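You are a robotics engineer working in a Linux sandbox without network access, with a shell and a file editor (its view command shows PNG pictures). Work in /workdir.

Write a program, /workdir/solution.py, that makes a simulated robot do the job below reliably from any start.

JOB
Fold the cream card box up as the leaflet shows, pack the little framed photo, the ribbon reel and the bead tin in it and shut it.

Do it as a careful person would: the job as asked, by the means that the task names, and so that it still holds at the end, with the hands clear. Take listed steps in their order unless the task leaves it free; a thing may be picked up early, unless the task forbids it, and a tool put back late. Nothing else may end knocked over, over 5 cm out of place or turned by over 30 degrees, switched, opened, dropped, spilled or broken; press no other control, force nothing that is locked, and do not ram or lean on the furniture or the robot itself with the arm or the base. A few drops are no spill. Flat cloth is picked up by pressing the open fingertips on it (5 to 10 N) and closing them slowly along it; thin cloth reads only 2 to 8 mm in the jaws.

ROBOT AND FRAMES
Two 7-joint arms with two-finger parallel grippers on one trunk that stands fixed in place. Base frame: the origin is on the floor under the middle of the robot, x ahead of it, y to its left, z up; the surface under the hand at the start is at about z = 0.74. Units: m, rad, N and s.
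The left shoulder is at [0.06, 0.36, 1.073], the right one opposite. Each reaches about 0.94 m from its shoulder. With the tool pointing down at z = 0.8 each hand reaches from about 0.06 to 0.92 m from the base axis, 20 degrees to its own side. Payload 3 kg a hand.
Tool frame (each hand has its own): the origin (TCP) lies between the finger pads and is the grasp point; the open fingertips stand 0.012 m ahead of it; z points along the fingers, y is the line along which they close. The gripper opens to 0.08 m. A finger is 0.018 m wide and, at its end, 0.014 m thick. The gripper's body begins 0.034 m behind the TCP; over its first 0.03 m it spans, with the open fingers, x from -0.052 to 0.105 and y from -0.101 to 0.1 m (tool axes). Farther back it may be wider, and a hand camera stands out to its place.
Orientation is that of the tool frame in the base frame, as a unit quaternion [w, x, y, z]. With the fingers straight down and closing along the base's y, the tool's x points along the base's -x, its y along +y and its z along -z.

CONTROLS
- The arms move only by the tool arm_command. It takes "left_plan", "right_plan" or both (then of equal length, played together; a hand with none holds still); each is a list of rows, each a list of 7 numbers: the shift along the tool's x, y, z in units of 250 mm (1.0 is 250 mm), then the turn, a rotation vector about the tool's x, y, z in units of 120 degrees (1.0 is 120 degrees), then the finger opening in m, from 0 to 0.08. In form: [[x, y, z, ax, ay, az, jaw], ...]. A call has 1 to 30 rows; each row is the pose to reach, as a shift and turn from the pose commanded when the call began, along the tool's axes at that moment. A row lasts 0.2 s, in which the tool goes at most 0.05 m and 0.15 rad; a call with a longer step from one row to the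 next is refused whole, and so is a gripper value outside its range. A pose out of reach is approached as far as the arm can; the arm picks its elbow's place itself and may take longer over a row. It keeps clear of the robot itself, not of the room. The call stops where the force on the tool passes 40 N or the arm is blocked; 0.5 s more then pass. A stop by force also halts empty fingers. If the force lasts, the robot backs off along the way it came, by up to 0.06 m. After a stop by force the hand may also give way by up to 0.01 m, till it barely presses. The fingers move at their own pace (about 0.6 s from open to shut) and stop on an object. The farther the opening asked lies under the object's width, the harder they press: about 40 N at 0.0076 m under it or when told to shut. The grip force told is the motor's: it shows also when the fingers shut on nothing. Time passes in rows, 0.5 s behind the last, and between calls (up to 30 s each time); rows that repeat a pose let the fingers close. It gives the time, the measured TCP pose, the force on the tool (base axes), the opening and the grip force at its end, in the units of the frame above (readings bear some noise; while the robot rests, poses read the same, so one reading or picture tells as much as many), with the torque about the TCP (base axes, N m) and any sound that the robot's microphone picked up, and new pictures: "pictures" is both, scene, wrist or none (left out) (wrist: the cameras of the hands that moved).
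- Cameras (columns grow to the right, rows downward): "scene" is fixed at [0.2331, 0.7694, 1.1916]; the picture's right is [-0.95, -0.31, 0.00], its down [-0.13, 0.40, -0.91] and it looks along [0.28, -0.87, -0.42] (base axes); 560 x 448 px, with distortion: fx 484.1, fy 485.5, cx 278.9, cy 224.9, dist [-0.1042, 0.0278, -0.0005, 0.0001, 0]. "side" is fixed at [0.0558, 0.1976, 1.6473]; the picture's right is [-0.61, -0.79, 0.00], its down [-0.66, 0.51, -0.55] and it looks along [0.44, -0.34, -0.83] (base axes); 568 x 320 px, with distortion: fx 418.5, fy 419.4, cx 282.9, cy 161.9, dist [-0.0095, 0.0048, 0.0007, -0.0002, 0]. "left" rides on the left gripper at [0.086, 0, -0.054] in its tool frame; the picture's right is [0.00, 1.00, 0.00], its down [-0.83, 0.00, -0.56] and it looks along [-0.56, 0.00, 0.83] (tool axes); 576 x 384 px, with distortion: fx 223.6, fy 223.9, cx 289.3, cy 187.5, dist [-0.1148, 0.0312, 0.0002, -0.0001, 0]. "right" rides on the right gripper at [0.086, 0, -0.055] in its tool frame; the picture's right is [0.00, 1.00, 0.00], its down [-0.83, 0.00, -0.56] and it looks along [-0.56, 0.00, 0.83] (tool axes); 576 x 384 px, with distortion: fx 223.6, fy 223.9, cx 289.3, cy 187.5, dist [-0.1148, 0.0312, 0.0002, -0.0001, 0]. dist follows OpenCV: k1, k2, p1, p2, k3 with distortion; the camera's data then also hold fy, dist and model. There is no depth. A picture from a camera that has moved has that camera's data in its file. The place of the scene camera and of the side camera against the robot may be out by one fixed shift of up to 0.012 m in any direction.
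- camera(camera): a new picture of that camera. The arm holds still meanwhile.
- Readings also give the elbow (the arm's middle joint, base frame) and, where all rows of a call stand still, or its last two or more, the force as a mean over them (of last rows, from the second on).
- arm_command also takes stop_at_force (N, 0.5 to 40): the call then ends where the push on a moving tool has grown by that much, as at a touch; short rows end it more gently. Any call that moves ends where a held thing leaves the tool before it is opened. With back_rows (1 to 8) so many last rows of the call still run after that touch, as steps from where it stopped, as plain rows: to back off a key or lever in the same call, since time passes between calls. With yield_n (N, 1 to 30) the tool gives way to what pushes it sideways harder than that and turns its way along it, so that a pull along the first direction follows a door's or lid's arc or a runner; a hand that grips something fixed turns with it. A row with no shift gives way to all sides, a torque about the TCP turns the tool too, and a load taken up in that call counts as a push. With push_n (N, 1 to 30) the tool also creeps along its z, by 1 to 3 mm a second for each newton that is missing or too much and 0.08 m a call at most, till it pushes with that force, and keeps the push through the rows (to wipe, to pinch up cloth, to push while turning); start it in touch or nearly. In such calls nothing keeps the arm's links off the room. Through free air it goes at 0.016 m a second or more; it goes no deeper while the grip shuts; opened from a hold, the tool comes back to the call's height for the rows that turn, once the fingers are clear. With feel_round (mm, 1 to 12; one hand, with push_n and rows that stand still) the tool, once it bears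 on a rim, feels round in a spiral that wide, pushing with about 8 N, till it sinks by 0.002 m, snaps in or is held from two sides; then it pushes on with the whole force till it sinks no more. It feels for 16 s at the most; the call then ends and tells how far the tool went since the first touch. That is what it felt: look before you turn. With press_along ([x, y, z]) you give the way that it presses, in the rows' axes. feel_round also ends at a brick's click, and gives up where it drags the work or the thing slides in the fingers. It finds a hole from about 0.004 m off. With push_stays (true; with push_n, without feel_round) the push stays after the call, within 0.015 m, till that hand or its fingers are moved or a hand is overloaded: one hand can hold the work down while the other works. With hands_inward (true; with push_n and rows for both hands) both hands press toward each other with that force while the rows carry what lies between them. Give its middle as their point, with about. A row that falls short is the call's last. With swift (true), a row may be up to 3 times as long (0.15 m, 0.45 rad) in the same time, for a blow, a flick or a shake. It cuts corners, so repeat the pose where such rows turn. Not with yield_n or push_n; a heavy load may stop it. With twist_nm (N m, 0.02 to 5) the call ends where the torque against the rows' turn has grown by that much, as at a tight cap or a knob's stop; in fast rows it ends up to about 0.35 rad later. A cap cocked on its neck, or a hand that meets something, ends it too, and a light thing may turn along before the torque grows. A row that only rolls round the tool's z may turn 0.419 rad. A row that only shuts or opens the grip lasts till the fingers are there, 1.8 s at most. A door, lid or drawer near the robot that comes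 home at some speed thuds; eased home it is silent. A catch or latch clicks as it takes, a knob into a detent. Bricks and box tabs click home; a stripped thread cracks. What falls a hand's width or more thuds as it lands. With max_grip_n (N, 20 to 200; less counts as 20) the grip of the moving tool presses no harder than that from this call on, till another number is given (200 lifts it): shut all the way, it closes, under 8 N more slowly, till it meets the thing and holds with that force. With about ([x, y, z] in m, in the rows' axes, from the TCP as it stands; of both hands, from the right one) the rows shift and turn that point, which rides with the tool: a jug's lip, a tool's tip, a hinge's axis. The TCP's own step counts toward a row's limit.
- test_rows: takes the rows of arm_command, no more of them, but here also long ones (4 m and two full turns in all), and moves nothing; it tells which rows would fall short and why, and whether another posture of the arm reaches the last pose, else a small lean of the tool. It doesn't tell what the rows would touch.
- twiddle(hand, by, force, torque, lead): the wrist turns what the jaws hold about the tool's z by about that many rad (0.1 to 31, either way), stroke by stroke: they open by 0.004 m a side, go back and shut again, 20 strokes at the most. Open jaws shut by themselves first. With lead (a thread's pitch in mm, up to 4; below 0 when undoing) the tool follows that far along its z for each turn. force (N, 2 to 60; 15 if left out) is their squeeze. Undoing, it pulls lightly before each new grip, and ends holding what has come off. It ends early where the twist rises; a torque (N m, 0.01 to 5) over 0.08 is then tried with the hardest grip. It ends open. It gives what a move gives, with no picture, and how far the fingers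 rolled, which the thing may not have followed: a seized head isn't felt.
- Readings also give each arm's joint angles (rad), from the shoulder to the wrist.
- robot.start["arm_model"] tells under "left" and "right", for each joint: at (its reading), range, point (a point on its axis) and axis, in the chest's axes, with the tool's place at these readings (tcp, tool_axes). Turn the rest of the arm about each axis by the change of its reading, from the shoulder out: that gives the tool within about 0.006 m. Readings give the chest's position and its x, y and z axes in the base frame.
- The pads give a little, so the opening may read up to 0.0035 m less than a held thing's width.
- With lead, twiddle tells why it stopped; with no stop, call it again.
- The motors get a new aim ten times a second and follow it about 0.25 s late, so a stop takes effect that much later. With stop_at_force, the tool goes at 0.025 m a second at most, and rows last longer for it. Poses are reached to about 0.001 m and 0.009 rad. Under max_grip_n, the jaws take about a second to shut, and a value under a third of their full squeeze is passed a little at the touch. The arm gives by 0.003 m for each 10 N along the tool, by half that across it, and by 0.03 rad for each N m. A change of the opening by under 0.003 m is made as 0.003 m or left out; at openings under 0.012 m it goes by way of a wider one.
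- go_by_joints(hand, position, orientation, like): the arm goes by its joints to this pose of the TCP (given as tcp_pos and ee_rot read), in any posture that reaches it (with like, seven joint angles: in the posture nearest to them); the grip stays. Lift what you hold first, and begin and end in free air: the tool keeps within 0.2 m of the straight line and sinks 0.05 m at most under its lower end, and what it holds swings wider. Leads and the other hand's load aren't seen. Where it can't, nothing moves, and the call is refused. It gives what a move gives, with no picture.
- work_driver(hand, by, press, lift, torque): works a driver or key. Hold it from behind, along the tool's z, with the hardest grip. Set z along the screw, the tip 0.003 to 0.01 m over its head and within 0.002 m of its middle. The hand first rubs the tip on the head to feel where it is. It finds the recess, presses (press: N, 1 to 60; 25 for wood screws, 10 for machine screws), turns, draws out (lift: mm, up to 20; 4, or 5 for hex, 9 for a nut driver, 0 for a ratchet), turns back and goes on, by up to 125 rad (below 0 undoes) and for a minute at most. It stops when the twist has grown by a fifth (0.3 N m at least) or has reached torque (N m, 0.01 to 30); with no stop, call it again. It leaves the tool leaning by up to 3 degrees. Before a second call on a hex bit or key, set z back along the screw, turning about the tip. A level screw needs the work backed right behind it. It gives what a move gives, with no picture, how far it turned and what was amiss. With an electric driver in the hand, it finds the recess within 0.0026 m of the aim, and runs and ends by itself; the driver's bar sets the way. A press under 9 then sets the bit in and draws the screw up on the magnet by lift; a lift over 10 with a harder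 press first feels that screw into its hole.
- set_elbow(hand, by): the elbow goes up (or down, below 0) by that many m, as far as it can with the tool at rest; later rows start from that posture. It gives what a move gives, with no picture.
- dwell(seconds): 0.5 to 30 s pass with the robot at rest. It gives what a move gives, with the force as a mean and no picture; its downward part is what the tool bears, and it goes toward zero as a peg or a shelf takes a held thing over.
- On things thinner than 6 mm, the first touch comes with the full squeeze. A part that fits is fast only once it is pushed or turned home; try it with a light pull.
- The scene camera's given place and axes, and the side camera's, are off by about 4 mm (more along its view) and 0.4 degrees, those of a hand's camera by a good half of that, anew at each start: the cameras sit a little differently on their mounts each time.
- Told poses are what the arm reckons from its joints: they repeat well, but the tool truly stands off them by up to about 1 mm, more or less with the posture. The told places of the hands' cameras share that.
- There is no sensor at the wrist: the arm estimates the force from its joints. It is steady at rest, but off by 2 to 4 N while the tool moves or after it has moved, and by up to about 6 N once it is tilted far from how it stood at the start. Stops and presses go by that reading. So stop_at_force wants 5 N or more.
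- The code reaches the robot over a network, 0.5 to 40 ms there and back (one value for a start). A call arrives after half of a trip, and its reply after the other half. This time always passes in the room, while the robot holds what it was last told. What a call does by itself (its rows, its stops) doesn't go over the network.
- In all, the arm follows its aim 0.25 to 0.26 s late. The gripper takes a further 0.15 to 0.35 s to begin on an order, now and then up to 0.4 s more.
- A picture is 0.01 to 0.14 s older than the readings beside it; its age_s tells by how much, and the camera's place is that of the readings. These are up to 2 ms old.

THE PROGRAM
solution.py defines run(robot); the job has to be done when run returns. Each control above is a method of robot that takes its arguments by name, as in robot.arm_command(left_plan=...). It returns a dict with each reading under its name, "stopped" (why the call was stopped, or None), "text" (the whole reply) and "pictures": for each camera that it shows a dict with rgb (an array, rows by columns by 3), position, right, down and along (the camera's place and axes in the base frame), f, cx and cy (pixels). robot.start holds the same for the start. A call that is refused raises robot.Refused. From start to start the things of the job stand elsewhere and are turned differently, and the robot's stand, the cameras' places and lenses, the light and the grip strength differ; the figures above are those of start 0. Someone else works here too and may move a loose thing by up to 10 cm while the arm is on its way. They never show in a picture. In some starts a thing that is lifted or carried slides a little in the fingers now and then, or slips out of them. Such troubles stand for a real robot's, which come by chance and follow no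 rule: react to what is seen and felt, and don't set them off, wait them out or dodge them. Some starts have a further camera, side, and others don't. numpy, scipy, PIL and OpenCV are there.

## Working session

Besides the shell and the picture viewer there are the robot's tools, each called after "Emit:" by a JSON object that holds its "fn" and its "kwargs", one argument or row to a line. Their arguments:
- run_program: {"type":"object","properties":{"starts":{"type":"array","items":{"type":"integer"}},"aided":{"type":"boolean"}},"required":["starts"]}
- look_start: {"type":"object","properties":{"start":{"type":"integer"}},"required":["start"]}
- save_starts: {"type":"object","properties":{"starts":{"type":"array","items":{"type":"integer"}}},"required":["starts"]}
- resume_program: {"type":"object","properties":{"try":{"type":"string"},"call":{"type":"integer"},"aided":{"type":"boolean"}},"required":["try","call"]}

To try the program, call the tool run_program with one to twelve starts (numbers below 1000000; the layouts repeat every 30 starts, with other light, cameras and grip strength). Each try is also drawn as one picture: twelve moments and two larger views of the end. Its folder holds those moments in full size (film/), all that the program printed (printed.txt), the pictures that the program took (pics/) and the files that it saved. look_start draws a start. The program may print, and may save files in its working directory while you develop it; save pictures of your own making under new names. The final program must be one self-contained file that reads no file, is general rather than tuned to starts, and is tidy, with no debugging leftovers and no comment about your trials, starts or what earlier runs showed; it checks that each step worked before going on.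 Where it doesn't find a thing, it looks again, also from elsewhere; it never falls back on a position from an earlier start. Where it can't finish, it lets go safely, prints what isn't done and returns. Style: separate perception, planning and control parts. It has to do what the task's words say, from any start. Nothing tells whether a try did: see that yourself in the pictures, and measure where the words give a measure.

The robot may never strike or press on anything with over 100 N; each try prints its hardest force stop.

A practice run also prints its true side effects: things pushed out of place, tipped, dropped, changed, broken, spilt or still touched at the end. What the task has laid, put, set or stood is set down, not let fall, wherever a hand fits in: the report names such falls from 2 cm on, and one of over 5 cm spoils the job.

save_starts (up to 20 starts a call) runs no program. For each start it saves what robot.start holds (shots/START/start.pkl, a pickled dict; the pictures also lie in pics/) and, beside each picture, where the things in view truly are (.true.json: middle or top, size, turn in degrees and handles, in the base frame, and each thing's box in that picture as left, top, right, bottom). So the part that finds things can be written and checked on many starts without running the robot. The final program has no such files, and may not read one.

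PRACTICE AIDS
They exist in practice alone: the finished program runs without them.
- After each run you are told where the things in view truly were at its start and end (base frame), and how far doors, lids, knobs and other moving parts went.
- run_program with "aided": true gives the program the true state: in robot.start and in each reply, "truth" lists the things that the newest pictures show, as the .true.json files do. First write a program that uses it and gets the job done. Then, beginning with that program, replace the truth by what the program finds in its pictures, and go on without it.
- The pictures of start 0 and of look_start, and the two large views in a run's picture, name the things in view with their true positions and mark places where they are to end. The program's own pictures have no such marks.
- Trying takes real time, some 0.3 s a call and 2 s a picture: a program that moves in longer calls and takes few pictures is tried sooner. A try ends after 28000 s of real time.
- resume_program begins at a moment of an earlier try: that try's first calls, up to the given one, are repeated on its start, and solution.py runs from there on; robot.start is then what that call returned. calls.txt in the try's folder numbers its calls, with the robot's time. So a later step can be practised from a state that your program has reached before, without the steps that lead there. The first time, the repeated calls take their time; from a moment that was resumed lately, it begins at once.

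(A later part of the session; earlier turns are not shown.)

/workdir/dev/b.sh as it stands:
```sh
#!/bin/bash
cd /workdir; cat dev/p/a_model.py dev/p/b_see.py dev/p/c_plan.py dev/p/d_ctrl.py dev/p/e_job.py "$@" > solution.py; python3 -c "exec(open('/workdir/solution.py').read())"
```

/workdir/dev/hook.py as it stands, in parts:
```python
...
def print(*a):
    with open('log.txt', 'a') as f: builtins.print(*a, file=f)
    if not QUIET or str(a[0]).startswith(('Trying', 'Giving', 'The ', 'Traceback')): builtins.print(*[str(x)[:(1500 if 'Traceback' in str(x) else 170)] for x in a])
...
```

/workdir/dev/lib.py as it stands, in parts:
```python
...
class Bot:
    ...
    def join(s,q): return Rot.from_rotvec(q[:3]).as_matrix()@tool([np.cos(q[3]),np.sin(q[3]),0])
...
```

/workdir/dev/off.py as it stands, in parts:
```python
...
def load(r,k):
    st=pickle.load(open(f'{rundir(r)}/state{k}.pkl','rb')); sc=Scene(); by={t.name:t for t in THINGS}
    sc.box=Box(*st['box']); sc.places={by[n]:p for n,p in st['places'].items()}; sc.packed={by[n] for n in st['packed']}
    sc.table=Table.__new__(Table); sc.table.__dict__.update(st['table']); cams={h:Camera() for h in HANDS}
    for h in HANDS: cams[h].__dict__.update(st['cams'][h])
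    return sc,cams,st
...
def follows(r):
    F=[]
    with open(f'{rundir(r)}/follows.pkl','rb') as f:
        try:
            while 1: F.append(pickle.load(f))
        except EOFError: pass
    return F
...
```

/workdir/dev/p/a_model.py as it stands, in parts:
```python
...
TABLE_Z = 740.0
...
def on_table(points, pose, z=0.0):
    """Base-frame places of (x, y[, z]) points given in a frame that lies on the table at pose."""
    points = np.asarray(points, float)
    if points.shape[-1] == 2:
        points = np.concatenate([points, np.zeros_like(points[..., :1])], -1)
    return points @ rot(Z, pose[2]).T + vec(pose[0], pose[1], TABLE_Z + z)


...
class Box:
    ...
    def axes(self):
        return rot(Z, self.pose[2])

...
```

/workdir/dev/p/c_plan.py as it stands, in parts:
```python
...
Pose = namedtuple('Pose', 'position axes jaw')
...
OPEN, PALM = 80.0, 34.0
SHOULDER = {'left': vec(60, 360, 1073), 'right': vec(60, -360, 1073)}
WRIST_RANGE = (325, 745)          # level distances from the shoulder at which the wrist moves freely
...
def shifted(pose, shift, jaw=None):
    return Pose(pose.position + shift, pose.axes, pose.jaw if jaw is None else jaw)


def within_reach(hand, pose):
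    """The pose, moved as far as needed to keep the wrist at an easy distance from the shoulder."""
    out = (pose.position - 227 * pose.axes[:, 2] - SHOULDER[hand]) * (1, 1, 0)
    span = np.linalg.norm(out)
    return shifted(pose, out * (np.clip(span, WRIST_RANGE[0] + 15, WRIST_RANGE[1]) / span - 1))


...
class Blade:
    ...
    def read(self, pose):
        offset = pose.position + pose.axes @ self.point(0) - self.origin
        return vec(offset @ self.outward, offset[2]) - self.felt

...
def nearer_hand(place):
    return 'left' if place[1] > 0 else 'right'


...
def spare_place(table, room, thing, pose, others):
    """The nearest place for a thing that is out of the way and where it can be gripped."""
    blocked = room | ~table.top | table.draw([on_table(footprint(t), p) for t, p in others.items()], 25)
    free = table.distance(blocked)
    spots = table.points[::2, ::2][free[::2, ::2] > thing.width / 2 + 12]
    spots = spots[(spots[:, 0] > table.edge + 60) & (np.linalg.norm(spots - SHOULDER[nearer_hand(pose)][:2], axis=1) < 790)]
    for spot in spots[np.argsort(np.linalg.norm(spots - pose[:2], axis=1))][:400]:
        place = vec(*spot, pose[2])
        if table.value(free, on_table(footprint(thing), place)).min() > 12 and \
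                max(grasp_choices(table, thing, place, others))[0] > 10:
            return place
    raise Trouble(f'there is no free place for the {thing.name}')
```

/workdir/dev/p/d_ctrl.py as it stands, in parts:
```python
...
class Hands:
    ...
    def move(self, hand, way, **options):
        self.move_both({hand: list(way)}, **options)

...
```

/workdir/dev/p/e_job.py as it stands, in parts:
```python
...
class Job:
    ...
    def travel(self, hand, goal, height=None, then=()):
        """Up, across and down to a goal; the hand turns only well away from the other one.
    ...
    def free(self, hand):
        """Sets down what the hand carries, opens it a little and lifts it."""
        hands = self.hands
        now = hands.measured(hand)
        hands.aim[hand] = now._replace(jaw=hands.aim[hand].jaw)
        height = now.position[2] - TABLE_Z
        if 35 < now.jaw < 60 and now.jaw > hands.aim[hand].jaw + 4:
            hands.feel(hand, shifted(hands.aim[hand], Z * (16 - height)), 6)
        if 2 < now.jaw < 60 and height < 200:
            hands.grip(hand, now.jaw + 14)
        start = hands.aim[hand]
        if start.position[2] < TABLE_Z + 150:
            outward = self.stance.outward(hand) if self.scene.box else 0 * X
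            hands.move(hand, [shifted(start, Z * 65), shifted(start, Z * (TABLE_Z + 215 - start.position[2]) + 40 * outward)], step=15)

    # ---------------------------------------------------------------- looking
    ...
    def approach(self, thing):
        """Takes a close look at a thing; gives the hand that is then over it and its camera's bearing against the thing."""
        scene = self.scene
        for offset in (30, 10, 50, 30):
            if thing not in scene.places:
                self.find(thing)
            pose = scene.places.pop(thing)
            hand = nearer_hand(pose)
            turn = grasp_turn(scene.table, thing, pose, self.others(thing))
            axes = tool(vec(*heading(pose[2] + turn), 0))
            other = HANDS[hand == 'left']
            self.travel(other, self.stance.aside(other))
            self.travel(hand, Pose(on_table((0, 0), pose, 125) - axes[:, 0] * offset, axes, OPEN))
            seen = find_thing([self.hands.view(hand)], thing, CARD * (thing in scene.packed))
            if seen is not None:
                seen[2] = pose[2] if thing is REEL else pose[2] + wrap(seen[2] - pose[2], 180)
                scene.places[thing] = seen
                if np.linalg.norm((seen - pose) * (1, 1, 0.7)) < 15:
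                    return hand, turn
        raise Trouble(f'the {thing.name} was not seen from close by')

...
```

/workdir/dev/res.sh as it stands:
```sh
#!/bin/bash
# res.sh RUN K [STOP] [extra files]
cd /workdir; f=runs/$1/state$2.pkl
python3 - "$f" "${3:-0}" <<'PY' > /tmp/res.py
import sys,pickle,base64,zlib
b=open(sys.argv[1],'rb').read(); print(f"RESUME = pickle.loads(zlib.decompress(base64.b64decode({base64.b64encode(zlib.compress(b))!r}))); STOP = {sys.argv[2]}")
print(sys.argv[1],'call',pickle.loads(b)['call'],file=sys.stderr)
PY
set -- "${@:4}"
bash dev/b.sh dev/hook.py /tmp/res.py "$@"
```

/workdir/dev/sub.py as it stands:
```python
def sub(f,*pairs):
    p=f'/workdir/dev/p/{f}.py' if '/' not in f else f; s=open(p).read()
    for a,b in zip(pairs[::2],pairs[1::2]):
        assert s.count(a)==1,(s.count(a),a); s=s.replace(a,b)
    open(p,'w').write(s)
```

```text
truly, at the start (base frame, m): cream card box middle [0.512, -0.013, 0.741], turned -177.0 degrees; little framed photo middle [0.645, 0.23, 0.748], turned -70.0 degrees; cream card box inside top [0.512, -0.014, 0.743], turned -177.0 degrees; ribbon reel middle [0.509, 0.235, 0.749], turned -103.0 degrees; bead tin middle [0.553, -0.364, 0.749], turned -85.0 degrees; cream card box back wall middle [0.517, -0.112, 0.741], turned to -0.0 degrees (shut 90.0, open 0.0); cream card box lid middle [0.521, -0.206, 0.741], turned to 0.0 degrees (shut 90.0, open 0.0); cream card box right lid wing middle [0.422, -0.213, 0.741], turned to 0.0 degrees (shut 90.0, open 0.0); cream card box inner wall middle [0.504, 0.138, 0.741], turned to 0.0 degrees (shut 90.0, open 0.0); cream card box right back ear middle [0.408, -0.116, 0.741], turned to 0.0 degrees (shut 90.0, open 0.0); cream card box wall top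 middle [0.506, 0.112, 0.741], turned to -0.0 degrees (shut 90.0, open 0.0); cream card box left lid wing middle [0.62, -0.204, 0.741], turned to 0.0 degrees (shut 90.0, open 0.0); cream card box left back ear middle [0.625, -0.106, 0.741], turned to 0.0 degrees (shut 90.0, open 0.0); cream card box lid flap middle [0.525, -0.295, 0.741], turned to 0.0 degrees (shut 90.0, open 0.0); cream card box front wall middle [0.507, 0.087, 0.741], turned to -0.0 degrees (shut 90.0, open 0.0); cream card box right side middle [0.403, -0.018, 0.741], turned to 0.0 degrees (shut 90.0, open 0.0)
truly, at the end (base frame, m): cream card box middle [0.501, -0.01, 0.741], turned -178.0 degrees; little framed photo middle [0.53, 0.009, 0.751], turned -177.0 degrees; cream card box inside top [0.501, -0.012, 0.743], turned -178.0 degrees; ribbon reel middle [0.479, -0.046, 0.752], turned -131.0 degrees; bead tin middle [0.463, 0.015, 0.752], turned -88.0 degrees; cream card box wall top middle [0.498, 0.063, 0.787], turned to 88.9 degrees (shut 90.0, open 0.0); cream card box front wall middle [0.498, 0.067, 0.764], turned to 89.3 degrees (shut 90.0, open 0.0); cream card box inner wall middle [0.498, 0.06, 0.764], turned to 90.2 degrees (shut 90.0, open 0.0); cream card box lid flap middle [0.499, 0.055, 0.764], turned to 85.3 degrees (shut 90.0, open 0.0); cream card box right front ear middle [0.44, 0.061, 0.764], turned to 89.6 degrees (shut 90.0, open 0.0); cream card box left front ear middle [0.556, 0.066, 0.764], turned to 89.6 degrees (shut 90.0, open 0.0); cream card box back wall middle [0.504, -0.088, 0.764], turned to 87.3 degrees (shut 90.0, open 0.0); cream card box right back ear middle [0.443, -0.086, 0.764], turned to 89.4 degrees (shut 90.0, open 0.0); cream card box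 left back ear middle [0.566, -0.081, 0.764], turned to 89.4 degrees (shut 90.0, open 0.0); cream card box lid middle [0.502, -0.017, 0.784], turned to 94.4 degrees (shut 90.0, open 0.0); cream card box right lid wing middle [0.42, -0.018, 0.767], turned to 93.0 degrees (shut 90.0, open 0.0)
truly, parts that move: cream card box back wall turns from 90 (shut) to 0 (open) degrees: -0 at the start, -0.1 to 90.6 on the way, 87.3 at the end; cream card box lid turns from 90 (shut) to 0 (open) degrees: 0 at the start, -0.8 to 94.4 on the way, 94.4 at the end; cream card box right lid wing turns from 90 (shut) to 0 (open) degrees: 0 at the start, 0 to 157.2 on the way, 93 at the end; cream card box inner wall turns from 90 (shut) to 0 (open) degrees: 0 at the start, 0 to 109 on the way, 90.2 at the end; cream card box right back ear turns from 90 (shut) to 0 (open) degrees: 0 at the start, -27.9 to 156.3 on the way, 89.4 at the end; cream card box wall top turns from 90 (shut) to 0 (open) degrees: -0 at the start, -0.2 to 97.4 on the way, 88.9 at the end; cream card box left lid wing turns from 90 (shut) to 0 (open) degrees: 0 at the start, 0 to 158.1 on the way, 93.4 at the end; cream card box left back ear turns from 90 (shut) to 0 (open) degrees: 0 at the start, -25.3 to 153.2 on the way, 89.4 at the end
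The box is folded, packed and shut.

start 99: the program ran to its end; ended at 993 s after 493 calls; force stops 2, the hardest at 40 N; side effects: none; picture: runs/099_start99/film.png
truly, at the start (base frame, m): cream card box middle [0.62, 0.025, 0.741], turned 179.0 degrees; little framed photo middle [0.667, 0.307, 0.748], turned -74.0 degrees; cream card box inside top [0.62, 0.023, 0.743], turned 179.0 degrees; ribbon reel middle [0.53, 0.287, 0.749], turned -102.0 degrees; bead tin middle [0.608, -0.348, 0.749], turned -75.0 degrees; cream card box lid middle [0.616, -0.169, 0.741], turned to 0.0 degrees (shut 90.0, open 0.0); cream card box lid flap middle [0.614, -0.258, 0.741], turned to 0.0 degrees (shut 90.0, open 0.0); cream card box right lid wing middle [0.516, -0.169, 0.741], turned to 0.0 degrees (shut 90.0, open 0.0); cream card box left lid wing middle [0.715, -0.174, 0.741], turned to 0.0 degrees (shut 90.0, open 0.0); cream card box back wall middle [0.618, -0.075, 0.741], turned to -0.0 degrees (shut 90.0, open 0.0); cream card box right back ear middle [0.509, -0.072, 0.741], turned to 0.0 degrees (shut 90.0, open 0.0); cream card box left back ear middle [0.727, -0.076, 0.741], turned to 0.0 degrees (shut 90.0, open 0.0); cream card box inner wall middle [0.623, 0.175, 0.741], turned to 0.0 degrees (shut 90.0, open 0.0); cream card box right front ear middle [0.513, 0.129, 0.741], turned to -0.0 degrees (shut 90.0, open 0.0); cream card box right side middle [0.511, 0.027, 0.741], turned to 0.0 degrees (shut 90.0, open 0.0); cream card box left side middle [0.729, 0.022, 0.741], turned to 0.0 degrees (shut 90.0, open 0.0)
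truly, at the end (base frame, m): cream card box middle [0.495, 0.024, 0.741], turned -179.0 degrees; little framed photo middle [0.527, 0.042, 0.751], turned -180.0 degrees; cream card box inside top [0.495, 0.023, 0.743], turned -179.0 degrees; ribbon reel middle [0.472, -0.011, 0.752], turned -126.0 degrees; bead tin middle [0.458, 0.05, 0.752], turned -89.0 degrees; cream card box wall top middle [0.493, 0.098, 0.787], turned to 88.8 degrees (shut 90.0, open 0.0); cream card box front wall middle [0.493, 0.101, 0.764], turned to 89.3 degrees (shut 90.0, open 0.0); cream card box inner wall middle [0.493, 0.094, 0.765], turned to 90.3 degrees (shut 90.0, open 0.0); cream card box lid flap middle [0.493, 0.09, 0.763], turned to 84.8 degrees (shut 90.0, open 0.0); cream card box right front ear middle [0.435, 0.097, 0.764], turned to 89.6 degrees (shut 90.0, open 0.0); cream card box left front ear middle [0.551, 0.099, 0.764], turned to 89.6 degrees (shut 90.0, open 0.0); cream card box back wall middle [0.496, -0.053, 0.764], turned to 87.4 degrees (shut 90.0, open 0.0); cream card box right back ear middle [0.435, -0.05, 0.764], turned to 89.5 degrees (shut 90.0, open 0.0); cream card box left back ear middle [0.557, -0.048, 0.764], turned to 89.4 degrees (shut 90.0, open 0.0); cream card box lid middle [0.495, 0.017, 0.784], turned to 94.8 degrees (shut 90.0, open 0.0); cream card box right lid wing middle [0.414, 0.018, 0.767], turned to 93.5 degrees (shut 90.0, open 0.0)
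truly, parts that move: cream card box lid turns from 90 (shut) to 0 (open) degrees: 0 at the start, -0.8 to 94.8 on the way, 94.8 at the end; cream card box lid flap turns from 90 (shut) to 0 (open) degrees: 0 at the start, 0 to 102 on the way, 84.8 at the end; cream card box right lid wing turns from 90 (shut) to 0 (open) degrees: 0 at the start, 0 to 158 on the way, 93.5 at the end; cream card box left lid wing turns from 90 (shut) to 0 (open) degrees: 0 at the start, 0 to 158.6 on the way, 93.8 at the end; cream card box back wall turns from 90 (shut) to 0 (open) degrees: -0 at the start, -0.4 to 90.6 on the way, 87.4 at the end; cream card box right back ear turns from 90 (shut) to 0 (open) degrees: 0 at the start, -27.3 to 156.7 on the way, 89.5 at the end; cream card box left back ear turns from 90 (shut) to 0 (open) degrees: 0 at the start, -27.1 to 154.3 on the way, 89.4 at the end; cream card box inner wall turns from 90 (shut) to 0 (open) degrees: 0 at the start, 0 to 99.9 on the way, 90.3 at the end
Trying to fold the near wing: stopped in row 3 (left hand): the force on the tool passed its limit at 40 N (the readings are from after the stop); the commanded pose is n
Trying to pack the bead tin: the fingers do not get down beside the bead tin.
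The box is folded, packed and shut.

start 101: the program ran to its end; ended at 1001 s after 502 calls; force stops 0; side effects: none; picture: runs/099_start101/film.png
truly, at the start (base frame, m): cream card box middle [0.474, 0.035, 0.741], turned -170.0 degrees; little framed photo middle [0.575, 0.297, 0.748], turned -83.0 degrees; cream card box inside top [0.474, 0.034, 0.743], turned -170.0 degrees; ribbon reel middle [0.399, 0.306, 0.749], turned -79.0 degrees; bead tin middle [0.478, -0.336, 0.749], turned -67.0 degrees; cream card box left lid wing middle [0.605, -0.141, 0.741], turned to 0.0 degrees (shut 90.0, open 0.0); gift box leaflet middle [0.803, -0.064, 0.873], turned -77.0 degrees; cream card box lid middle [0.507, -0.155, 0.741], turned to 0.0 degrees (shut 90.0, open 0.0); cream card box lid flap middle [0.522, -0.243, 0.741], turned to 0.0 degrees (shut 90.0, open 0.0); cream card box left back ear middle [0.598, -0.044, 0.741], turned to 0.0 degrees (shut 90.0, open 0.0); cream card box back wall middle [0.491, -0.063, 0.741], turned to -0.0 degrees (shut 90.0, open 0.0); cream card box left front ear middle [0.564, 0.154, 0.741], turned to -0.0 degrees (shut 90.0, open 0.0); cream card box inner wall middle [0.448, 0.184, 0.741], turned to 0.0 degrees (shut 90.0, open 0.0); cream card box wall top middle [0.453, 0.159, 0.741], turned to -0.0 degrees (shut 90.0, open 0.0); cream card box right lid wing middle [0.41, -0.175, 0.741], turned to 0.0 degrees (shut 90.0, open 0.0); cream card box front wall middle [0.457, 0.133, 0.741], turned to -0.0 degrees (shut 90.0, open 0.0)
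truly, at the end (base frame, m): cream card box middle [0.482, 0.087, 0.741], turned 178.0 degrees; little framed photo middle [0.512, 0.105, 0.751], turned 178.0 degrees; cream card box inside top [0.482, 0.085, 0.743], turned 178.0 degrees; ribbon reel middle [0.456, 0.053, 0.752], turned -113.0 degrees; bead tin middle [0.447, 0.116, 0.752], turned -91.0 degrees; cream card box wall top middle [0.485, 0.161, 0.787], turned to 88.2 degrees (shut 90.0, open 0.0); cream card box front wall middle [0.485, 0.164, 0.764], turned to 89.3 degrees (shut 90.0, open 0.0); cream card box inner wall middle [0.485, 0.157, 0.765], turned to 90.8 degrees (shut 90.0, open 0.0); cream card box lid flap middle [0.485, 0.152, 0.764], turned to 85.3 degrees (shut 90.0, open 0.0); cream card box right front ear middle [0.427, 0.162, 0.764], turned to 89.6 degrees (shut 90.0, open 0.0); cream card box left front ear middle [0.543, 0.159, 0.764], turned to 89.6 degrees (shut 90.0, open 0.0); cream card box back wall middle [0.48, 0.01, 0.764], turned to 87.3 degrees (shut 90.0, open 0.0); cream card box left back ear middle [0.541, 0.012, 0.764], turned to 89.4 degrees (shut 90.0, open 0.0); cream card box right back ear middle [0.419, 0.016, 0.764], turned to 89.4 degrees (shut 90.0, open 0.0); cream card box lid middle [0.482, 0.08, 0.784], turned to 94.3 degrees (shut 90.0, open 0.0); cream card box left lid wing middle [0.563, 0.08, 0.767], turned to 93.8 degrees (shut 90.0, open 0.0)
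truly, parts that move: cream card box left lid wing turns from 90 (shut) to 0 (open) degrees: 0 at the start, 0 to 158.6 on the way, 93.8 at the end; cream card box lid turns from 90 (shut) to 0 (open) degrees: 0 at the start, -0.8 to 94.3 on the way, 94.3 at the end; cream card box lid flap turns from 90 (shut) to 0 (open) degrees: 0 at the start, 0 to 101 on the way, 85.3 at the end; cream card box left back ear turns from 90 (shut) to 0 (open) degrees: 0 at the start, -26.2 to 153.8 on the way, 89.4 at the end; cream card box back wall turns from 90 (shut) to 0 (open) degrees: -0 at the start, -0 to 90.6 on the way, 87.3 at the end; cream card box left front ear turns from 90 (shut) to 0 (open) degrees: -0 at the start, -26.3 to 155.8 on the way, 89.6 at the end; cream card box inner wall turns from 90 (shut) to 0 (open) degrees: 0 at the start, 0 to 102.1 on the way, 90.8 at the end; cream card box wall top turns from 90 (shut) to 0 (open) degrees: -0 at the start, -0.2 to 97.4 on the way, 88.2 at the end
The box is folded, packed and shut.

start 107: the program ran to its end; ended at 609 s after 299 calls; force stops 0; side effects: none; picture: runs/099_start107/film.png
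truly, at the start (base frame, m): cream card box middle [0.509, 0.038, 0.741], turned -170.0 degrees; little framed photo middle [0.58, 0.318, 0.748], turned -68.0 degrees; cream card box inside top [0.509, 0.036, 0.743], turned -170.0 degrees; ribbon reel middle [0.437, 0.266, 0.749], turned -73.0 degrees; bead tin middle [0.463, -0.336, 0.749], turned -78.0 degrees; cream card box inner wall middle [0.482, 0.186, 0.741], turned to 0.0 degrees (shut 90.0, open 0.0); cream card box wall top middle [0.487, 0.161, 0.741], turned to -0.0 degrees (shut 90.0, open 0.0); cream card box lid middle [0.544, -0.152, 0.741], turned to 0.0 degrees (shut 90.0, open 0.0); cream card box front wall middle [0.491, 0.135, 0.741], turned to -0.0 degrees (shut 90.0, open 0.0); cream card box lid flap middle [0.56, -0.24, 0.741], turned to 0.0 degrees (shut 90.0, open 0.0); cream card box left lid wing middle [0.642, -0.137, 0.741], turned to 0.0 degrees (shut 90.0, open 0.0); cream card box right front ear middle [0.384, 0.118, 0.741], turned to -0.0 degrees (shut 90.0, open 0.0); cream card box right lid wing middle [0.447, -0.173, 0.741], turned to 0.0 degrees (shut 90.0, open 0.0); cream card box back wall middle [0.527, -0.06, 0.741], turned to -0.0 degrees (shut 90.0, open 0.0); cream card box left front ear middle [0.598, 0.157, 0.741], turned to -0.0 degrees (shut 90.0, open 0.0); cream card box left back ear middle [0.634, -0.04, 0.741], turned to 0.0 degrees (shut 90.0, open 0.0)
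truly, at the end (base frame, m): cream card box middle [0.448, 0.001, 0.792], turned -178.0 degrees; little framed photo middle [0.595, 0.32, 0.748], turned -67.0 degrees; cream card box inside top [0.448, -0.001, 0.792], turned -178.0 degrees; ribbon reel middle [0.349, 0.344, 0.749], turned -71.0 degrees; bead tin middle [0.54, -0.366, 0.749], turned -78.0 degrees; cream card box wall top middle [0.447, 0.026, 0.875], turned to 90.4 degrees (shut 90.0, open 0.0); cream card box lid middle [0.454, -0.172, 0.742], turned to -0.0 degrees (shut 90.0, open 0.0); cream card box lid flap middle [0.458, -0.262, 0.742], turned to 0.2 degrees (shut 90.0, open 0.0); cream card box inner wall middle [0.446, 0.038, 0.856], turned to 88.7 degrees (shut 90.0, open 0.0); cream card box front wall middle [0.446, 0.044, 0.86], turned to 89.4 degrees (shut 90.0, open 0.0); cream card box right side middle [0.362, -0.017, 0.809], turned to 89.3 degrees (shut 90.0, open 0.0); cream card box left side middle [0.535, -0.01, 0.809], turned to 89.3 degrees (shut 90.0, open 0.0); cream card box right back ear middle [0.389, -0.07, 0.761], turned to 91.4 degrees (shut 90.0, open 0.0); cream card box left back ear middle [0.512, -0.066, 0.761], turned to 89.4 degrees (shut 90.0, open 0.0); cream card box right front ear middle [0.388, 0.039, 0.858], turned to 89.6 degrees (shut 90.0, open 0.0); cream card box left front ear middle [0.504, 0.043, 0.858], turned to 89.6 degrees (shut 90.0, open 0.0)
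truly, parts that move: cream card box inner wall turns from 90 (shut) to 0 (open) degrees: 0 at the start, 0 to 106.7 on the way, 88.7 at the end; cream card box wall top turns from 90 (shut) to 0 (open) degrees: -0 at the start, -0.2 to 90.6 on the way, 90.4 at the end; cream card box lid turns from 90 (shut) to 0 (open) degrees: 0 at the start, -0.1 to 0.1 on the way, -0 at the end; cream card box front wall turns from 90 (shut) to 0 (open) degrees: -0 at the start, -0.1 to 90.7 on the way, 89.4 at the end; cream card box lid flap turns from 90 (shut) to 0 (open) degrees: 0 at the start, 0 to 0.2 on the way, 0.2 at the end; cream card box left lid wing turns from 90 (shut) to 0 (open) degrees: 0 at the start, 0 to 0.2 on the way, 0.2 at the end; cream card box right front ear turns from 90 (shut) to 0 (open) degrees: -0 at the start, -27.9 to 158 on the way, 89.6 at the end; cream card box right lid wing turns from 90 (shut) to 0 (open) degrees: 0 at the start, 0 to 0.2 on the way, 0.2 at the end
Trying to fold the near wing: a pose is out of reach.
Trying to free the left hand: a pose is out of reach.
Trying to free the left hand: a pose is out of reach.
Trying to look at the box: a pose is out of reach.
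Trying to free the left hand: a pose is out of reach.
Trying to free the left hand: a pose is out of reach.
Giving up: a pose is out of reach. Not done: fold the near wing, fold the far wing, fold the flap, set the tray down, pack the little framed photo, pack the ribbon reel, 
Trying to free the left hand: a pose is out of reach.
Trying to free the left hand: a pose is out of reach.
```

```bash
cd /workdir; tail -32 runs/099_start107/log.txt | cut -c1-260; tail -12 runs/099_start107/calls.txt | cut -c1-250
```

```text
[236 t=498 cpu=74] inspect (339, 0.94) box=[446.2  20.2 182.4] err=[-0.8 -1.8  0.4] Rs=90 Ls=90 RFe=92/90 F=90/89 T=85/90 I=95/89 reel->[376 265 749]e2
== 9 fold the back wall (call 234)
[256 t=542 cpu=80] inspect (275, 0.94) box=[446.1  19.4 182.2] Rs=90/89 Ls=90/89 B=41
== 10 fold the near wing (call 254)
[275 t=574 cpu=84] inspect (277, 0.94) box=[446.5  19.5 182.2] photo->[595 320 748]e1
   ! 287 left hand out of reach, approached as far as the arm can: row 3 (row 3: joint 4 at its end (1 is at the shoulder); short by 0.004 m and 0.0 rad)
   TROUBLE at 287 ['make_room:1364', 'set_aside:1329', 'put:1323', 'move:1074', 'move_both:1070']
Trying to fold the near wing: a pose is out of reach.
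   ! 289 left hand out of reach, approached as far as the arm can: row 1 (row 1: joint 4 at its end (1 is at the shoulder); short by 0.012 m and 0.0 rad)
   TROUBLE at 289 ['let_go:1210', 'attempt:1630', 'free:1225', 'move:1074', 'move_both:1070']
Trying to free the left hand: a pose is out of reach.
   ! 290 left hand out of reach, approached as far as the arm can: row 1 (row 1: joint 4 at its end (1 is at the shoulder); short by 0.013 m and 0.0 rad)
   TROUBLE at 290 ['let_go:1210', 'attempt:1630', 'free:1225', 'move:1074', 'move_both:1070']
Trying to free the left hand: a pose is out of reach.
   ! 293 left hand out of reach, approached as far as the arm can: row 1 (row 1: joint 4 at its end (1 is at the shoulder); short by 0.038 m and 0.0 rad)
   TROUBLE at 293 ['inspect:1250', 'watch:1196', 'travel:1186', 'move:1074', 'move_both:1070']
Trying to look at the box: a pose is out of reach.
   ! 294 left hand out of reach, approached as far as the arm can: row 1 (row 1: joint 4 at its end (1 is at the shoulder); short by 0.013 m and 0.0 rad)
   TROUBLE at 294 ['let_go:1210', 'attempt:1630', 'free:1225', 'move:1074', 'move_both:1070']
Trying to free the left hand: a pose is out of reach.
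   ! 295 left hand out of reach, approached as far as the arm can: row 1 (row 1: joint 4 at its end (1 is at the shoulder); short by 0.013 m and 0.0 rad)
   TROUBLE at 295 ['let_go:1210', 'attempt:1630', 'free:1225', 'move:1074', 'move_both:1070']
Trying to free the left hand: a pose is out of reach.
   ! 297 left hand out of reach, approached as far as the arm can: row 1 (row 1: joint 4 at its end (1 is at the shoulder); short by 0.038 m and 0.0 rad)
   TROUBLE at 297 ['inspect:1250', 'watch:1196', 'travel:1186', 'move:1074', 'move_both:1070']
Giving up: a pose is out of reach. Not done: fold the near wing, fold the far wing, fold the flap, set the tray down, pack the little framed photo, pack the ribbon reel, pack the bead tin, shut the lid.
   ! 298 left hand out of reach, approached as far as the arm can: row 1 (row 1: joint 4 at its end (1 is at the shoulder); short by 0.013 m and 0.0 rad)
   TROUBLE at 298 ['let_go:1210', 'attempt:1630', 'free:1225', 'move:1074', 'move_both:1070']
Trying to free the left hand: a pose is out of reach.
   ! 299 left hand out of reach, approached as far as the arm can: row 1 (row 1: joint 4 at its end (1 is at the shoulder); short by 0.013 m and 0.0 rad)
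   TROUBLE at 299 ['let_go:1210', 'attempt:1630', 'free:1225', 'move:1074', 'move_both:1070']
Trying to free the left hand: a pose is out of reach.
288 599.4 s arm_command
289 600.1 s arm_command
290 600.8 s arm_command
291 602.3 s go_by_joints
292 603.5 s arm_command
293 604.2 s arm_command
294 604.9 s arm_command
295 605.7 s arm_command
296 606.9 s arm_command
297 607.6 s arm_command
298 608.3 s arm_command
299 609.1 s arm_command
```

View /workdir/runs/099_start107/film.png

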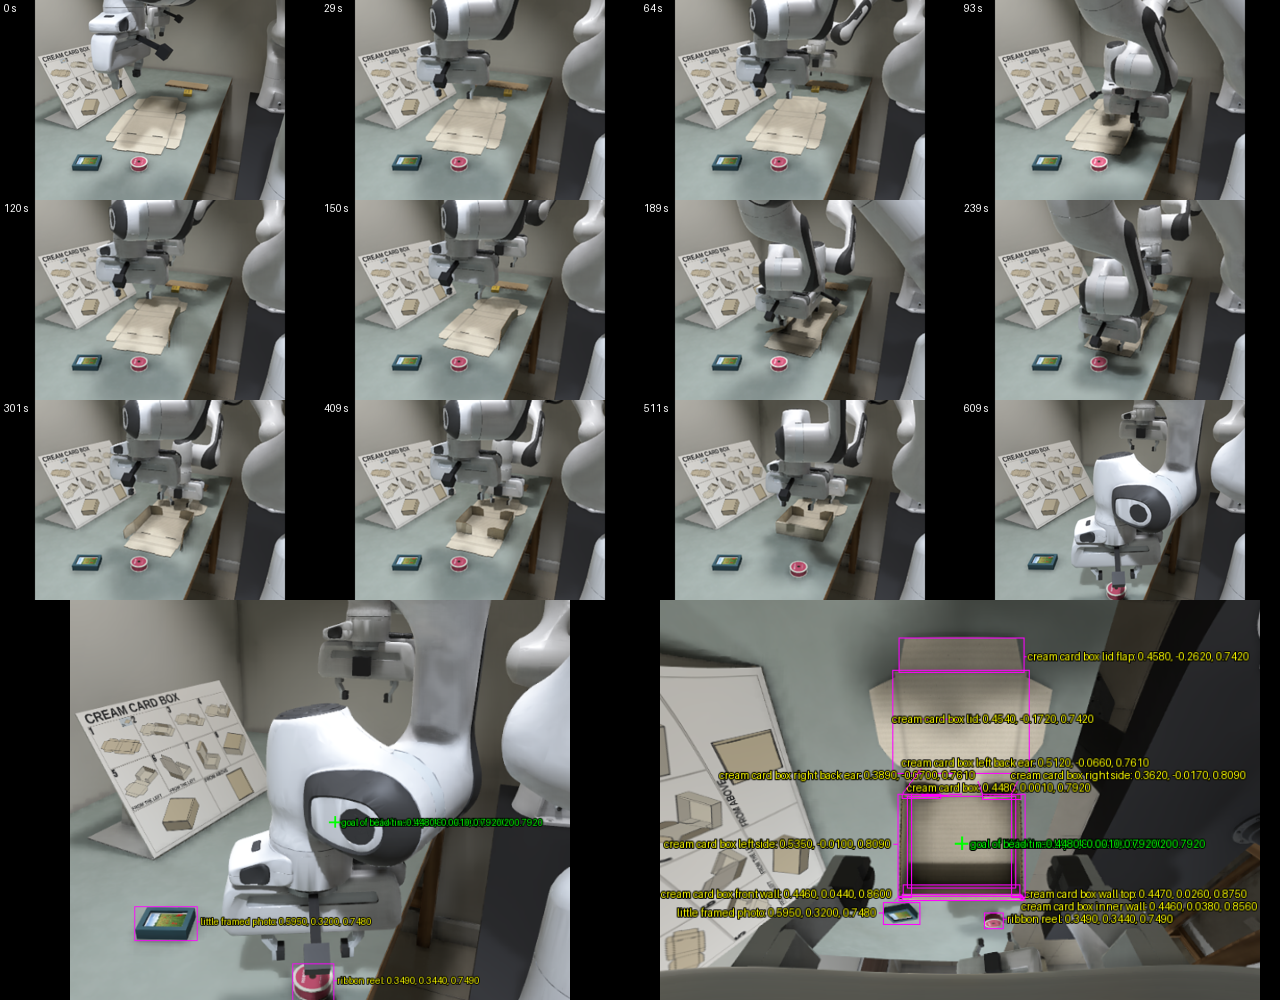

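```bash
cd /workdir && for r in 83 86 88 85; do echo "-- $r"; sed -n '/== 8 /,/== 9 /p' runs/099_start$r/log.txt | cut -c1-200 | grep -v "^=="; done; python3 - <<'E'
import glob,pickle,re
import numpy as np
for r in sorted(glob.glob('runs/099_*')):
    f=open(r+'/follows.pkl','rb')
    out=[];last=None
    while True:
        try: d=pickle.load(f)
        except EOFError: break
        if d['k']>=8 and d['count']>1:
            t=d['truth'].get('cream card box wall top')
            mv = last is not None and np.linalg.norm(d['after'][0][:2]-last[:2])>12
            if t: out.append(f"{d['k']}{'*' if mv else ''}:{t['now']:.0f}")
        if d['count']>1: last=d['after'][0]
    print(r[5:],' '.join(out))
E
grep -h -B1 -A1 "passed its limit" runs/099_*/log.txt | cut -c1-150
```

```text
-- 83
   ! 217 stopped in row 14 (left hand): the held thing left the tool; the commanded pose is now the measured one
   ! 218 stopped in row 6 (left hand): the held thing left the tool; the commanded pose is now the measured one
   ! 219 stopped in row 4 (left hand): the held thing left the tool; the commanded pose is now the measured one
[240 t=511 cpu=73] inspect (229, 0.91) box=[462.5  44.4 180.9] err=[-0.5  0.4 -0.1] LFe=92/89 F=53/52 T=56/39 I=49/75 GAP 13
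   ! 250 stopped in row 20 (left hand): the held thing left the tool; the commanded pose is now the measured one
   ! 257 heard: click, click
[278 t=592 cpu=81] inspect (247, 0.95) box=[461.8  47.6 181.4] err=[-0.2  0.6  0.4] Rs=90 Ls=90 RBe=92/92 F=92/89 T=85/89 I=95/90 GAP 12
-- 86
   ! 203 stopped in row 20 (left hand): the held thing left the tool; the commanded pose is now the measured one
   ! 208 stopped in row 3 (left hand): the held thing left the tool; the commanded pose is now the measured one
[225 t=495 cpu=78] inspect (228, 0.89) box=[565.5  67.  179.8] err=[ 0.5  1.  -0.2] RFe=92/89 LFe=92/89 F=53/52 T=56/39 I=49/72
   ! 235 stopped in row 13 (left hand): the held thing left the tool; the commanded pose is now the measured one
   ! 243 heard: click, click
[264 t=575 cpu=87] inspect (249, 0.95) box=[565.5  67.5 180.1] err=[0.5 0.5 0.1] Rs=90 Ls=90 RBe=92/93 F=91/89 T=85/88 I=95/91 GAP 13
-- 88
   ! 244 heard: click, click
[264 t=546 cpu=77] inspect (345, 0.99) box=[481.1  57.  181. ] err=[-0.9 -0.   0. ] Rs=90 Ls=90 F=90/89 T=85/89 I=95/90 GAP 14
-- 85
   ! 248 stopped in row 27 (left hand): the force on the tool passed its limit at 40 N (the readings are from after the stop); the commanded pose is now the measured one
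   TROUBLE at 248 ['carry_out:1639', 'attempt:1630', 'roll_front:1471', 'move:1074', 'move_both:1070']
Trying to roll and lock the front wall: stopped in row 27 (left hand): the force on the tool passed its limit at 40 N (the readings are from after the stop); the commanded pose is now the measured one
[257 t=558 cpu=95] inspect (243, 0.92) box=[566.1 -21.1 182. ] err=[ 0.1 -0.1 -0. ] RFe=92/88 LFe=92/88 F=51/51 T=34/55 I=75/60
   ! 267 stopped in row 24 (left hand): the held thing left the tool; the commanded pose is now the measured one
   ! 268 heard: click, click
[286 t=626 cpu=103] inspect (256, 0.96) box=[566.4 -20.9 182. ] err=[-0.6  0.1  0. ] Rs=90 Ls=90 F=91/89 T=85/90 I=95/89 GAP 13
099_start101 8:90 9:90 10:90 10:90 10*:89 10:89 11:89 12:89 13:88 14:88 15:88 16:88 17:88
099_start107 8:90 9:90 10:90
099_start79 8:90 9:90 10:90 11:90 12:90 13:89 14:89 15:89 16:89 17:89
099_start82 8:90 9:90 10:90 11:90 12:90 13:89 14:89 15:89 16:89 17:89
099_start83 8:39 8:89 9:88 10*:85 10:85 11:85 12:85 13:83 14:83 15:83 15:83 15:83 16:83 17:82
099_start85 8:55 8:90 9:90 10:90 11:90 12:90 13:88 14:88 15:88 16:88 17:88
099_start86 8:39 8:88 9:88 10:88 11:88 12:88 13:86 14:86 15:86 16:86 17:85
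099_start87 8:90 9:90 10:90 11:90 12:90 13:89 14:89 14:89 15:89 16:89 17:89
099_start88 8:89 9:86 9:86 10:86 11:86 12:86 13:83 14:83 15:83 16:83 17:83
099_start94 8:90 9:90 10:90 11:90 12:90 13:89 14:89 15:89 16:89 17:89
099_start95 8:90 9:90 10:90 11:90 12:90 13:89 14:89 15:89 16:89 17:89
099_start99 8:90 9:90 10:90 10:90 11:90 12:90 13:89 14:89 15:89 16:89 16:89 17:89
== 10 fold the near wing (call 253)
   ! 275 stopped in row 3 (left hand): the force on the tool passed its limit at 40 N (the readings are from after the stop); the commanded pose is no
[284 t=609 cpu=84] inspect (236, 0.9) box=[552.2  18.7 182.8] Rw=94/94
--
== 8 roll and lock the front wall (call 228)
   ! 248 stopped in row 27 (left hand): the force on the tool passed its limit at 40 N (the readings are from after the stop); the commanded pose is n
   TROUBLE at 248 ['carry_out:1639', 'attempt:1630', 'roll_front:1471', 'move:1074', 'move_both:1070']
Trying to roll and lock the front wall: stopped in row 27 (left hand): the force on the tool passed its limit at 40 N (the readings are from after the
[257 t=558 cpu=95] inspect (243, 0.92) box=[566.1 -21.1 182. ] err=[ 0.1 -0.1 -0. ] RFe=92/88 LFe=92/88 F=51/51 T=34/55 I=75/60
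--
== 12 fold the flap (call 354)
   ! 376 stopped in row 3 (left hand): the force on the tool passed its limit at 40 N (the readings are from after the stop); the commanded pose is no
[385 t=802 cpu=99] inspect (285, 0.97) box=[491.1  61.4 179.2] Fl=61/58 GAP 4
--
== 10 fold the near wing (call 253)
   ! 271 stopped in row 3 (left hand): the force on the tool passed its limit at 40 N (the readings are from after the stop); the commanded pose is no
   TROUBLE at 271 ['attempt:1630', 'fold_wing:1518', 'fold_over:1407', 'move:1074', 'move_both:1070']
Trying to fold the near wing: stopped in row 3 (left hand): the force on the tool passed its limit at 40 N (the readings are from after the stop); the
[279 t=593 cpu=85] inspect (247, 0.97) box=[495.7  19.9 181.9] Rw=23/30
   ! 299 stopped in row 3 (left hand): the force on the tool passed its limit at 40 N (the readings are from after the stop); the commanded pose is no
[308 t=658 cpu=91] inspect (259, 0.97) box=[495.6  20.3 181.8] Rw=93/94
```

```bash
cd /workdir && python3 - <<'E'
exec(open('dev/sub.py').read())
sub('c_plan', """    spots = spots[(spots[:, 0] > table.edge + 60) & (np.linalg.norm(spots - SHOULDER[nearer_hand(pose)][:2], axis=1) < 790)]
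""", """    spans = np.linalg.norm(spots - SHOULDER[nearer_hand(pose)][:2], axis=1)
    spots = spots[(spots[:, 0] > table.edge + 60) & (spans > WRIST_RANGE[0] + 30) & (spans < WRIST_RANGE[1] + 45)]
""")
sub('e_job', """            self.travel(hand, Pose(on_table((0, 0), pose, 125) - axes[:, 0] * offset, axes, OPEN))
""", """            self.travel(hand, within_reach(hand, Pose(on_table((0, 0), pose, 125) - axes[:, 0] * offset, axes, OPEN)))
""", """            hands.move(hand, [shifted(start, Z * 65), shifted(start, Z * (TABLE_Z + 215 - start.position[2]) + 40 * outward)], step=15)
""", """            way = [shifted(start, Z * 65), shifted(start, Z * (TABLE_Z + 215 - start.position[2]) + 40 * outward)]
            hands.move(hand, [within_reach(hand, pose) for pose in way], step=15)
""")
E
bash dev/res.sh 099_start107 10
```

```text
runs/099_start107/state10.pkl call 254
```

Emit:
{"fn": "resume_program", "kwargs": {
  "try": "099_start107",
  "call": 254,
  "aided": true
}}

```text
start 107: the program ran to its end; ended at 1280 s after 426 calls; force stops 1, the hardest at 40 N; side effects: none; picture: runs/100_start107/film.png
truly, at the start (base frame, m): cream card box middle [0.509, 0.038, 0.741], turned -170.0 degrees; little framed photo middle [0.58, 0.318, 0.748], turned -68.0 degrees; cream card box inside top [0.509, 0.036, 0.743], turned -170.0 degrees; ribbon reel middle [0.437, 0.266, 0.749], turned -73.0 degrees; bead tin middle [0.463, -0.336, 0.749], turned -78.0 degrees; cream card box inner wall middle [0.482, 0.186, 0.741], turned to 0.0 degrees (shut 90.0, open 0.0); cream card box wall top middle [0.487, 0.161, 0.741], turned to -0.0 degrees (shut 90.0, open 0.0); cream card box lid middle [0.544, -0.152, 0.741], turned to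 0.0 degrees (shut 90.0, open 0.0); cream card box front wall middle [0.491, 0.135, 0.741], turned to -0.0 degrees (shut 90.0, open 0.0); cream card box lid flap middle [0.56, -0.24, 0.741], turned to 0.0 degrees (shut 90.0, open 0.0); cream card box left lid wing middle [0.642, -0.137, 0.741], turned to 0.0 degrees (shut 90.0, open 0.0); cream card box right front ear middle [0.384, 0.118, 0.741], turned to -0.0 degrees (shut 90.0, open 0.0); cream card box right lid wing middle [0.447, -0.173, 0.741], turned to 0.0 degrees (shut 90.0, open 0.0); cream card box back wall middle [0.527, -0.06, 0.741], turned to -0.0 degrees (shut 90.0, open 0.0); cream card box left front ear middle [0.598, 0.157, 0.741], turned to -0.0 degrees (shut 90.0, open 0.0); cream card box left back ear middle [0.634, -0.04, 0.741], turned to 0.0 degrees (shut 90.0, open 0.0)
truly, at the end (base frame, m): cream card box middle [0.464, 0.117, 0.741], turned 179.0 degrees; little framed photo middle [0.496, 0.133, 0.751], turned 179.0 degrees; cream card box inside top [0.464, 0.115, 0.743], turned 179.0 degrees; ribbon reel middle [0.439, 0.077, 0.752], turned -105.0 degrees; bead tin middle [0.427, 0.144, 0.752], turned -91.0 degrees; cream card box wall top middle [0.464, 0.19, 0.787], turned to 86.4 degrees (shut 90.0, open 0.0); cream card box front wall middle [0.465, 0.194, 0.764], turned to 89.4 degrees (shut 90.0, open 0.0); cream card box inner wall middle [0.464, 0.187, 0.765], turned to 92.7 degrees (shut 90.0, open 0.0); cream card box lid flap middle [0.464, 0.182, 0.764], turned to 85.3 degrees (shut 90.0, open 0.0); cream card box right front ear middle [0.406, 0.191, 0.764], turned to 89.6 degrees (shut 90.0, open 0.0); cream card box left front ear middle [0.523, 0.19, 0.764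], turned to 89.6 degrees (shut 90.0, open 0.0); cream card box back wall middle [0.463, 0.039, 0.764], turned to 87.3 degrees (shut 90.0, open 0.0); cream card box right back ear middle [0.401, 0.044, 0.764], turned to 89.5 degrees (shut 90.0, open 0.0); cream card box left back ear middle [0.524, 0.043, 0.764], turned to 89.4 degrees (shut 90.0, open 0.0); cream card box lid middle [0.464, 0.11, 0.784], turned to 94.3 degrees (shut 90.0, open 0.0); cream card box right lid wing middle [0.383, 0.113, 0.767], turned to 93.3 degrees (shut 90.0, open 0.0)
truly, parts that move: cream card box inner wall turns from 90 (shut) to 0 (open) degrees: 0 at the start, 0 to 106.7 on the way, 92.7 at the end; cream card box wall top turns from 90 (shut) to 0 (open) degrees: -0 at the start, -0.2 to 90.8 on the way, 86.4 at the end; cream card box lid turns from 90 (shut) to 0 (open) degrees: 0 at the start, -0.7 to 94.3 on the way, 94.3 at the end; cream card box front wall turns from 90 (shut) to 0 (open) degrees: -0 at the start, -0.1 to 90.7 on the way, 89.4 at the end; cream card box lid flap turns from 90 (shut) to 0 (open) degrees: 0 at the start, 0 to 102.2 on the way, 85.3 at the end; cream card box left lid wing turns from 90 (shut) to 0 (open) degrees: 0 at the start, 0 to 158.4 on the way, 93.5 at the end; cream card box right front ear turns from 90 (shut) to 0 (open) degrees: -0 at the start, -27.9 to 158 on the way, 89.6 at the end; cream card box right lid wing turns from 90 (shut) to 0 (open) degrees: 0 at the start, 0 to 157.9 on the way, 93.3 at the end
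The box is folded, packed and shut.
```

```bash
cd /workdir; grep -v "^   ! " runs/100_start107/log.txt | cut -c1-170 | head -60; grep "^   ! " runs/100_start107/log.txt | cut -c1-150 | head
```

```text
== 10 fold the near wing (call 254)
[273 t=569 cpu=3] inspect (274, 0.93) box=[446.4  19.5 182.2] Rs=90/89 Ls=90/89 RFe=92/90 LFe=92/90 RBe=92/91 LBe=92/89 F=90/89 T=85/90 I=95/89 B=41
[292 t=598 cpu=5] inspect (287, 0.94) box=[446.2  19.5 182.2] reel->[420 352 749]e0
[309 t=627 cpu=7] inspect (270, 0.93) box=[463.8 100.2 180. ]
[337 t=682 cpu=12] inspect (270, 0.92) box=[462.6 102.  180.4] Rw=94/94
== 11 fold the far wing (call 335)
[365 t=738 cpu=16] inspect (268, 0.91) box=[463.  102.9 179.6] Lw=94/94
== 12 fold the flap (call 363)
[384 t=768 cpu=19] inspect (263, 0.9) box=[463.2 102.8 179.6]
[403 t=798 cpu=22] inspect (268, 0.9) box=[463.3 102.8 179.6]
[422 t=826 cpu=24] inspect (264, 0.9) box=[463.3 102.9 179.6]
[441 t=856 cpu=27] inspect (266, 0.9) box=[463.3 102.7 179.7]
[460 t=885 cpu=29] inspect (265, 0.91) box=[463.  102.8 179.6]
[479 t=914 cpu=32] inspect (270, 0.92) box=[463.3 102.8 179.6]
[508 t=974 cpu=38] inspect (286, 0.88) box=[466. 116. 179.] GAP 5
[527 t=1002 cpu=41] inspect (277, 0.91) box=[466.2 116.  178.9] reel->[420 367 749]e1
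[546 t=1033 cpu=44] inspect (270, 0.9) box=[466.1 115.9 178.9] photo->[603 337 748]e1
[573 t=1092 cpu=51] inspect (267, 0.91) box=[465.6 116.6 178.8] Fl=62/60 GAP 5
== 13 set the tray down (call 571)
[591 t=1124 cpu=55] inspect (306, 0.93) box=[464.9 114.4 178.9] err=[-1.1 -1.6 -0.1] T=85/87 I=95/92 B=39/40
== 14 pack the little framed photo (call 589)
[610 t=1159 cpu=57] inspect (307, 0.93) box=[465.  114.2 178.8] err=[-1.  -1.8 -0.2] photo->[496 131 751]e3
== 15 pack the ribbon reel (call 608)
[631 t=1191 cpu=60] inspect (310, 0.94) box=[465.  114.5 178.8] err=[-1.  -1.5 -0.2] reel->[441  79 752]e1
== 16 pack the bead tin (call 629)
[652 t=1226 cpu=63] inspect (309, 0.94) box=[462.7 114.6 179.2] err=[-0.3 -2.4  0.2] tin->[427 143 752]e3
== 17 shut the lid (call 650)
[680 t=1280 cpu=72] inspect (248, 0.81) box=[462.8 115.6 179.4] err=[-1.2 -1.4  0.4] B=89/87 L=93/94 Fl=89/85
The box is folded, packed and shut.
   ! 492 stopped in row 4 (right hand): the force on the tool passed its limit at 40 N (the readings are from after the stop); the commanded pose is n
```

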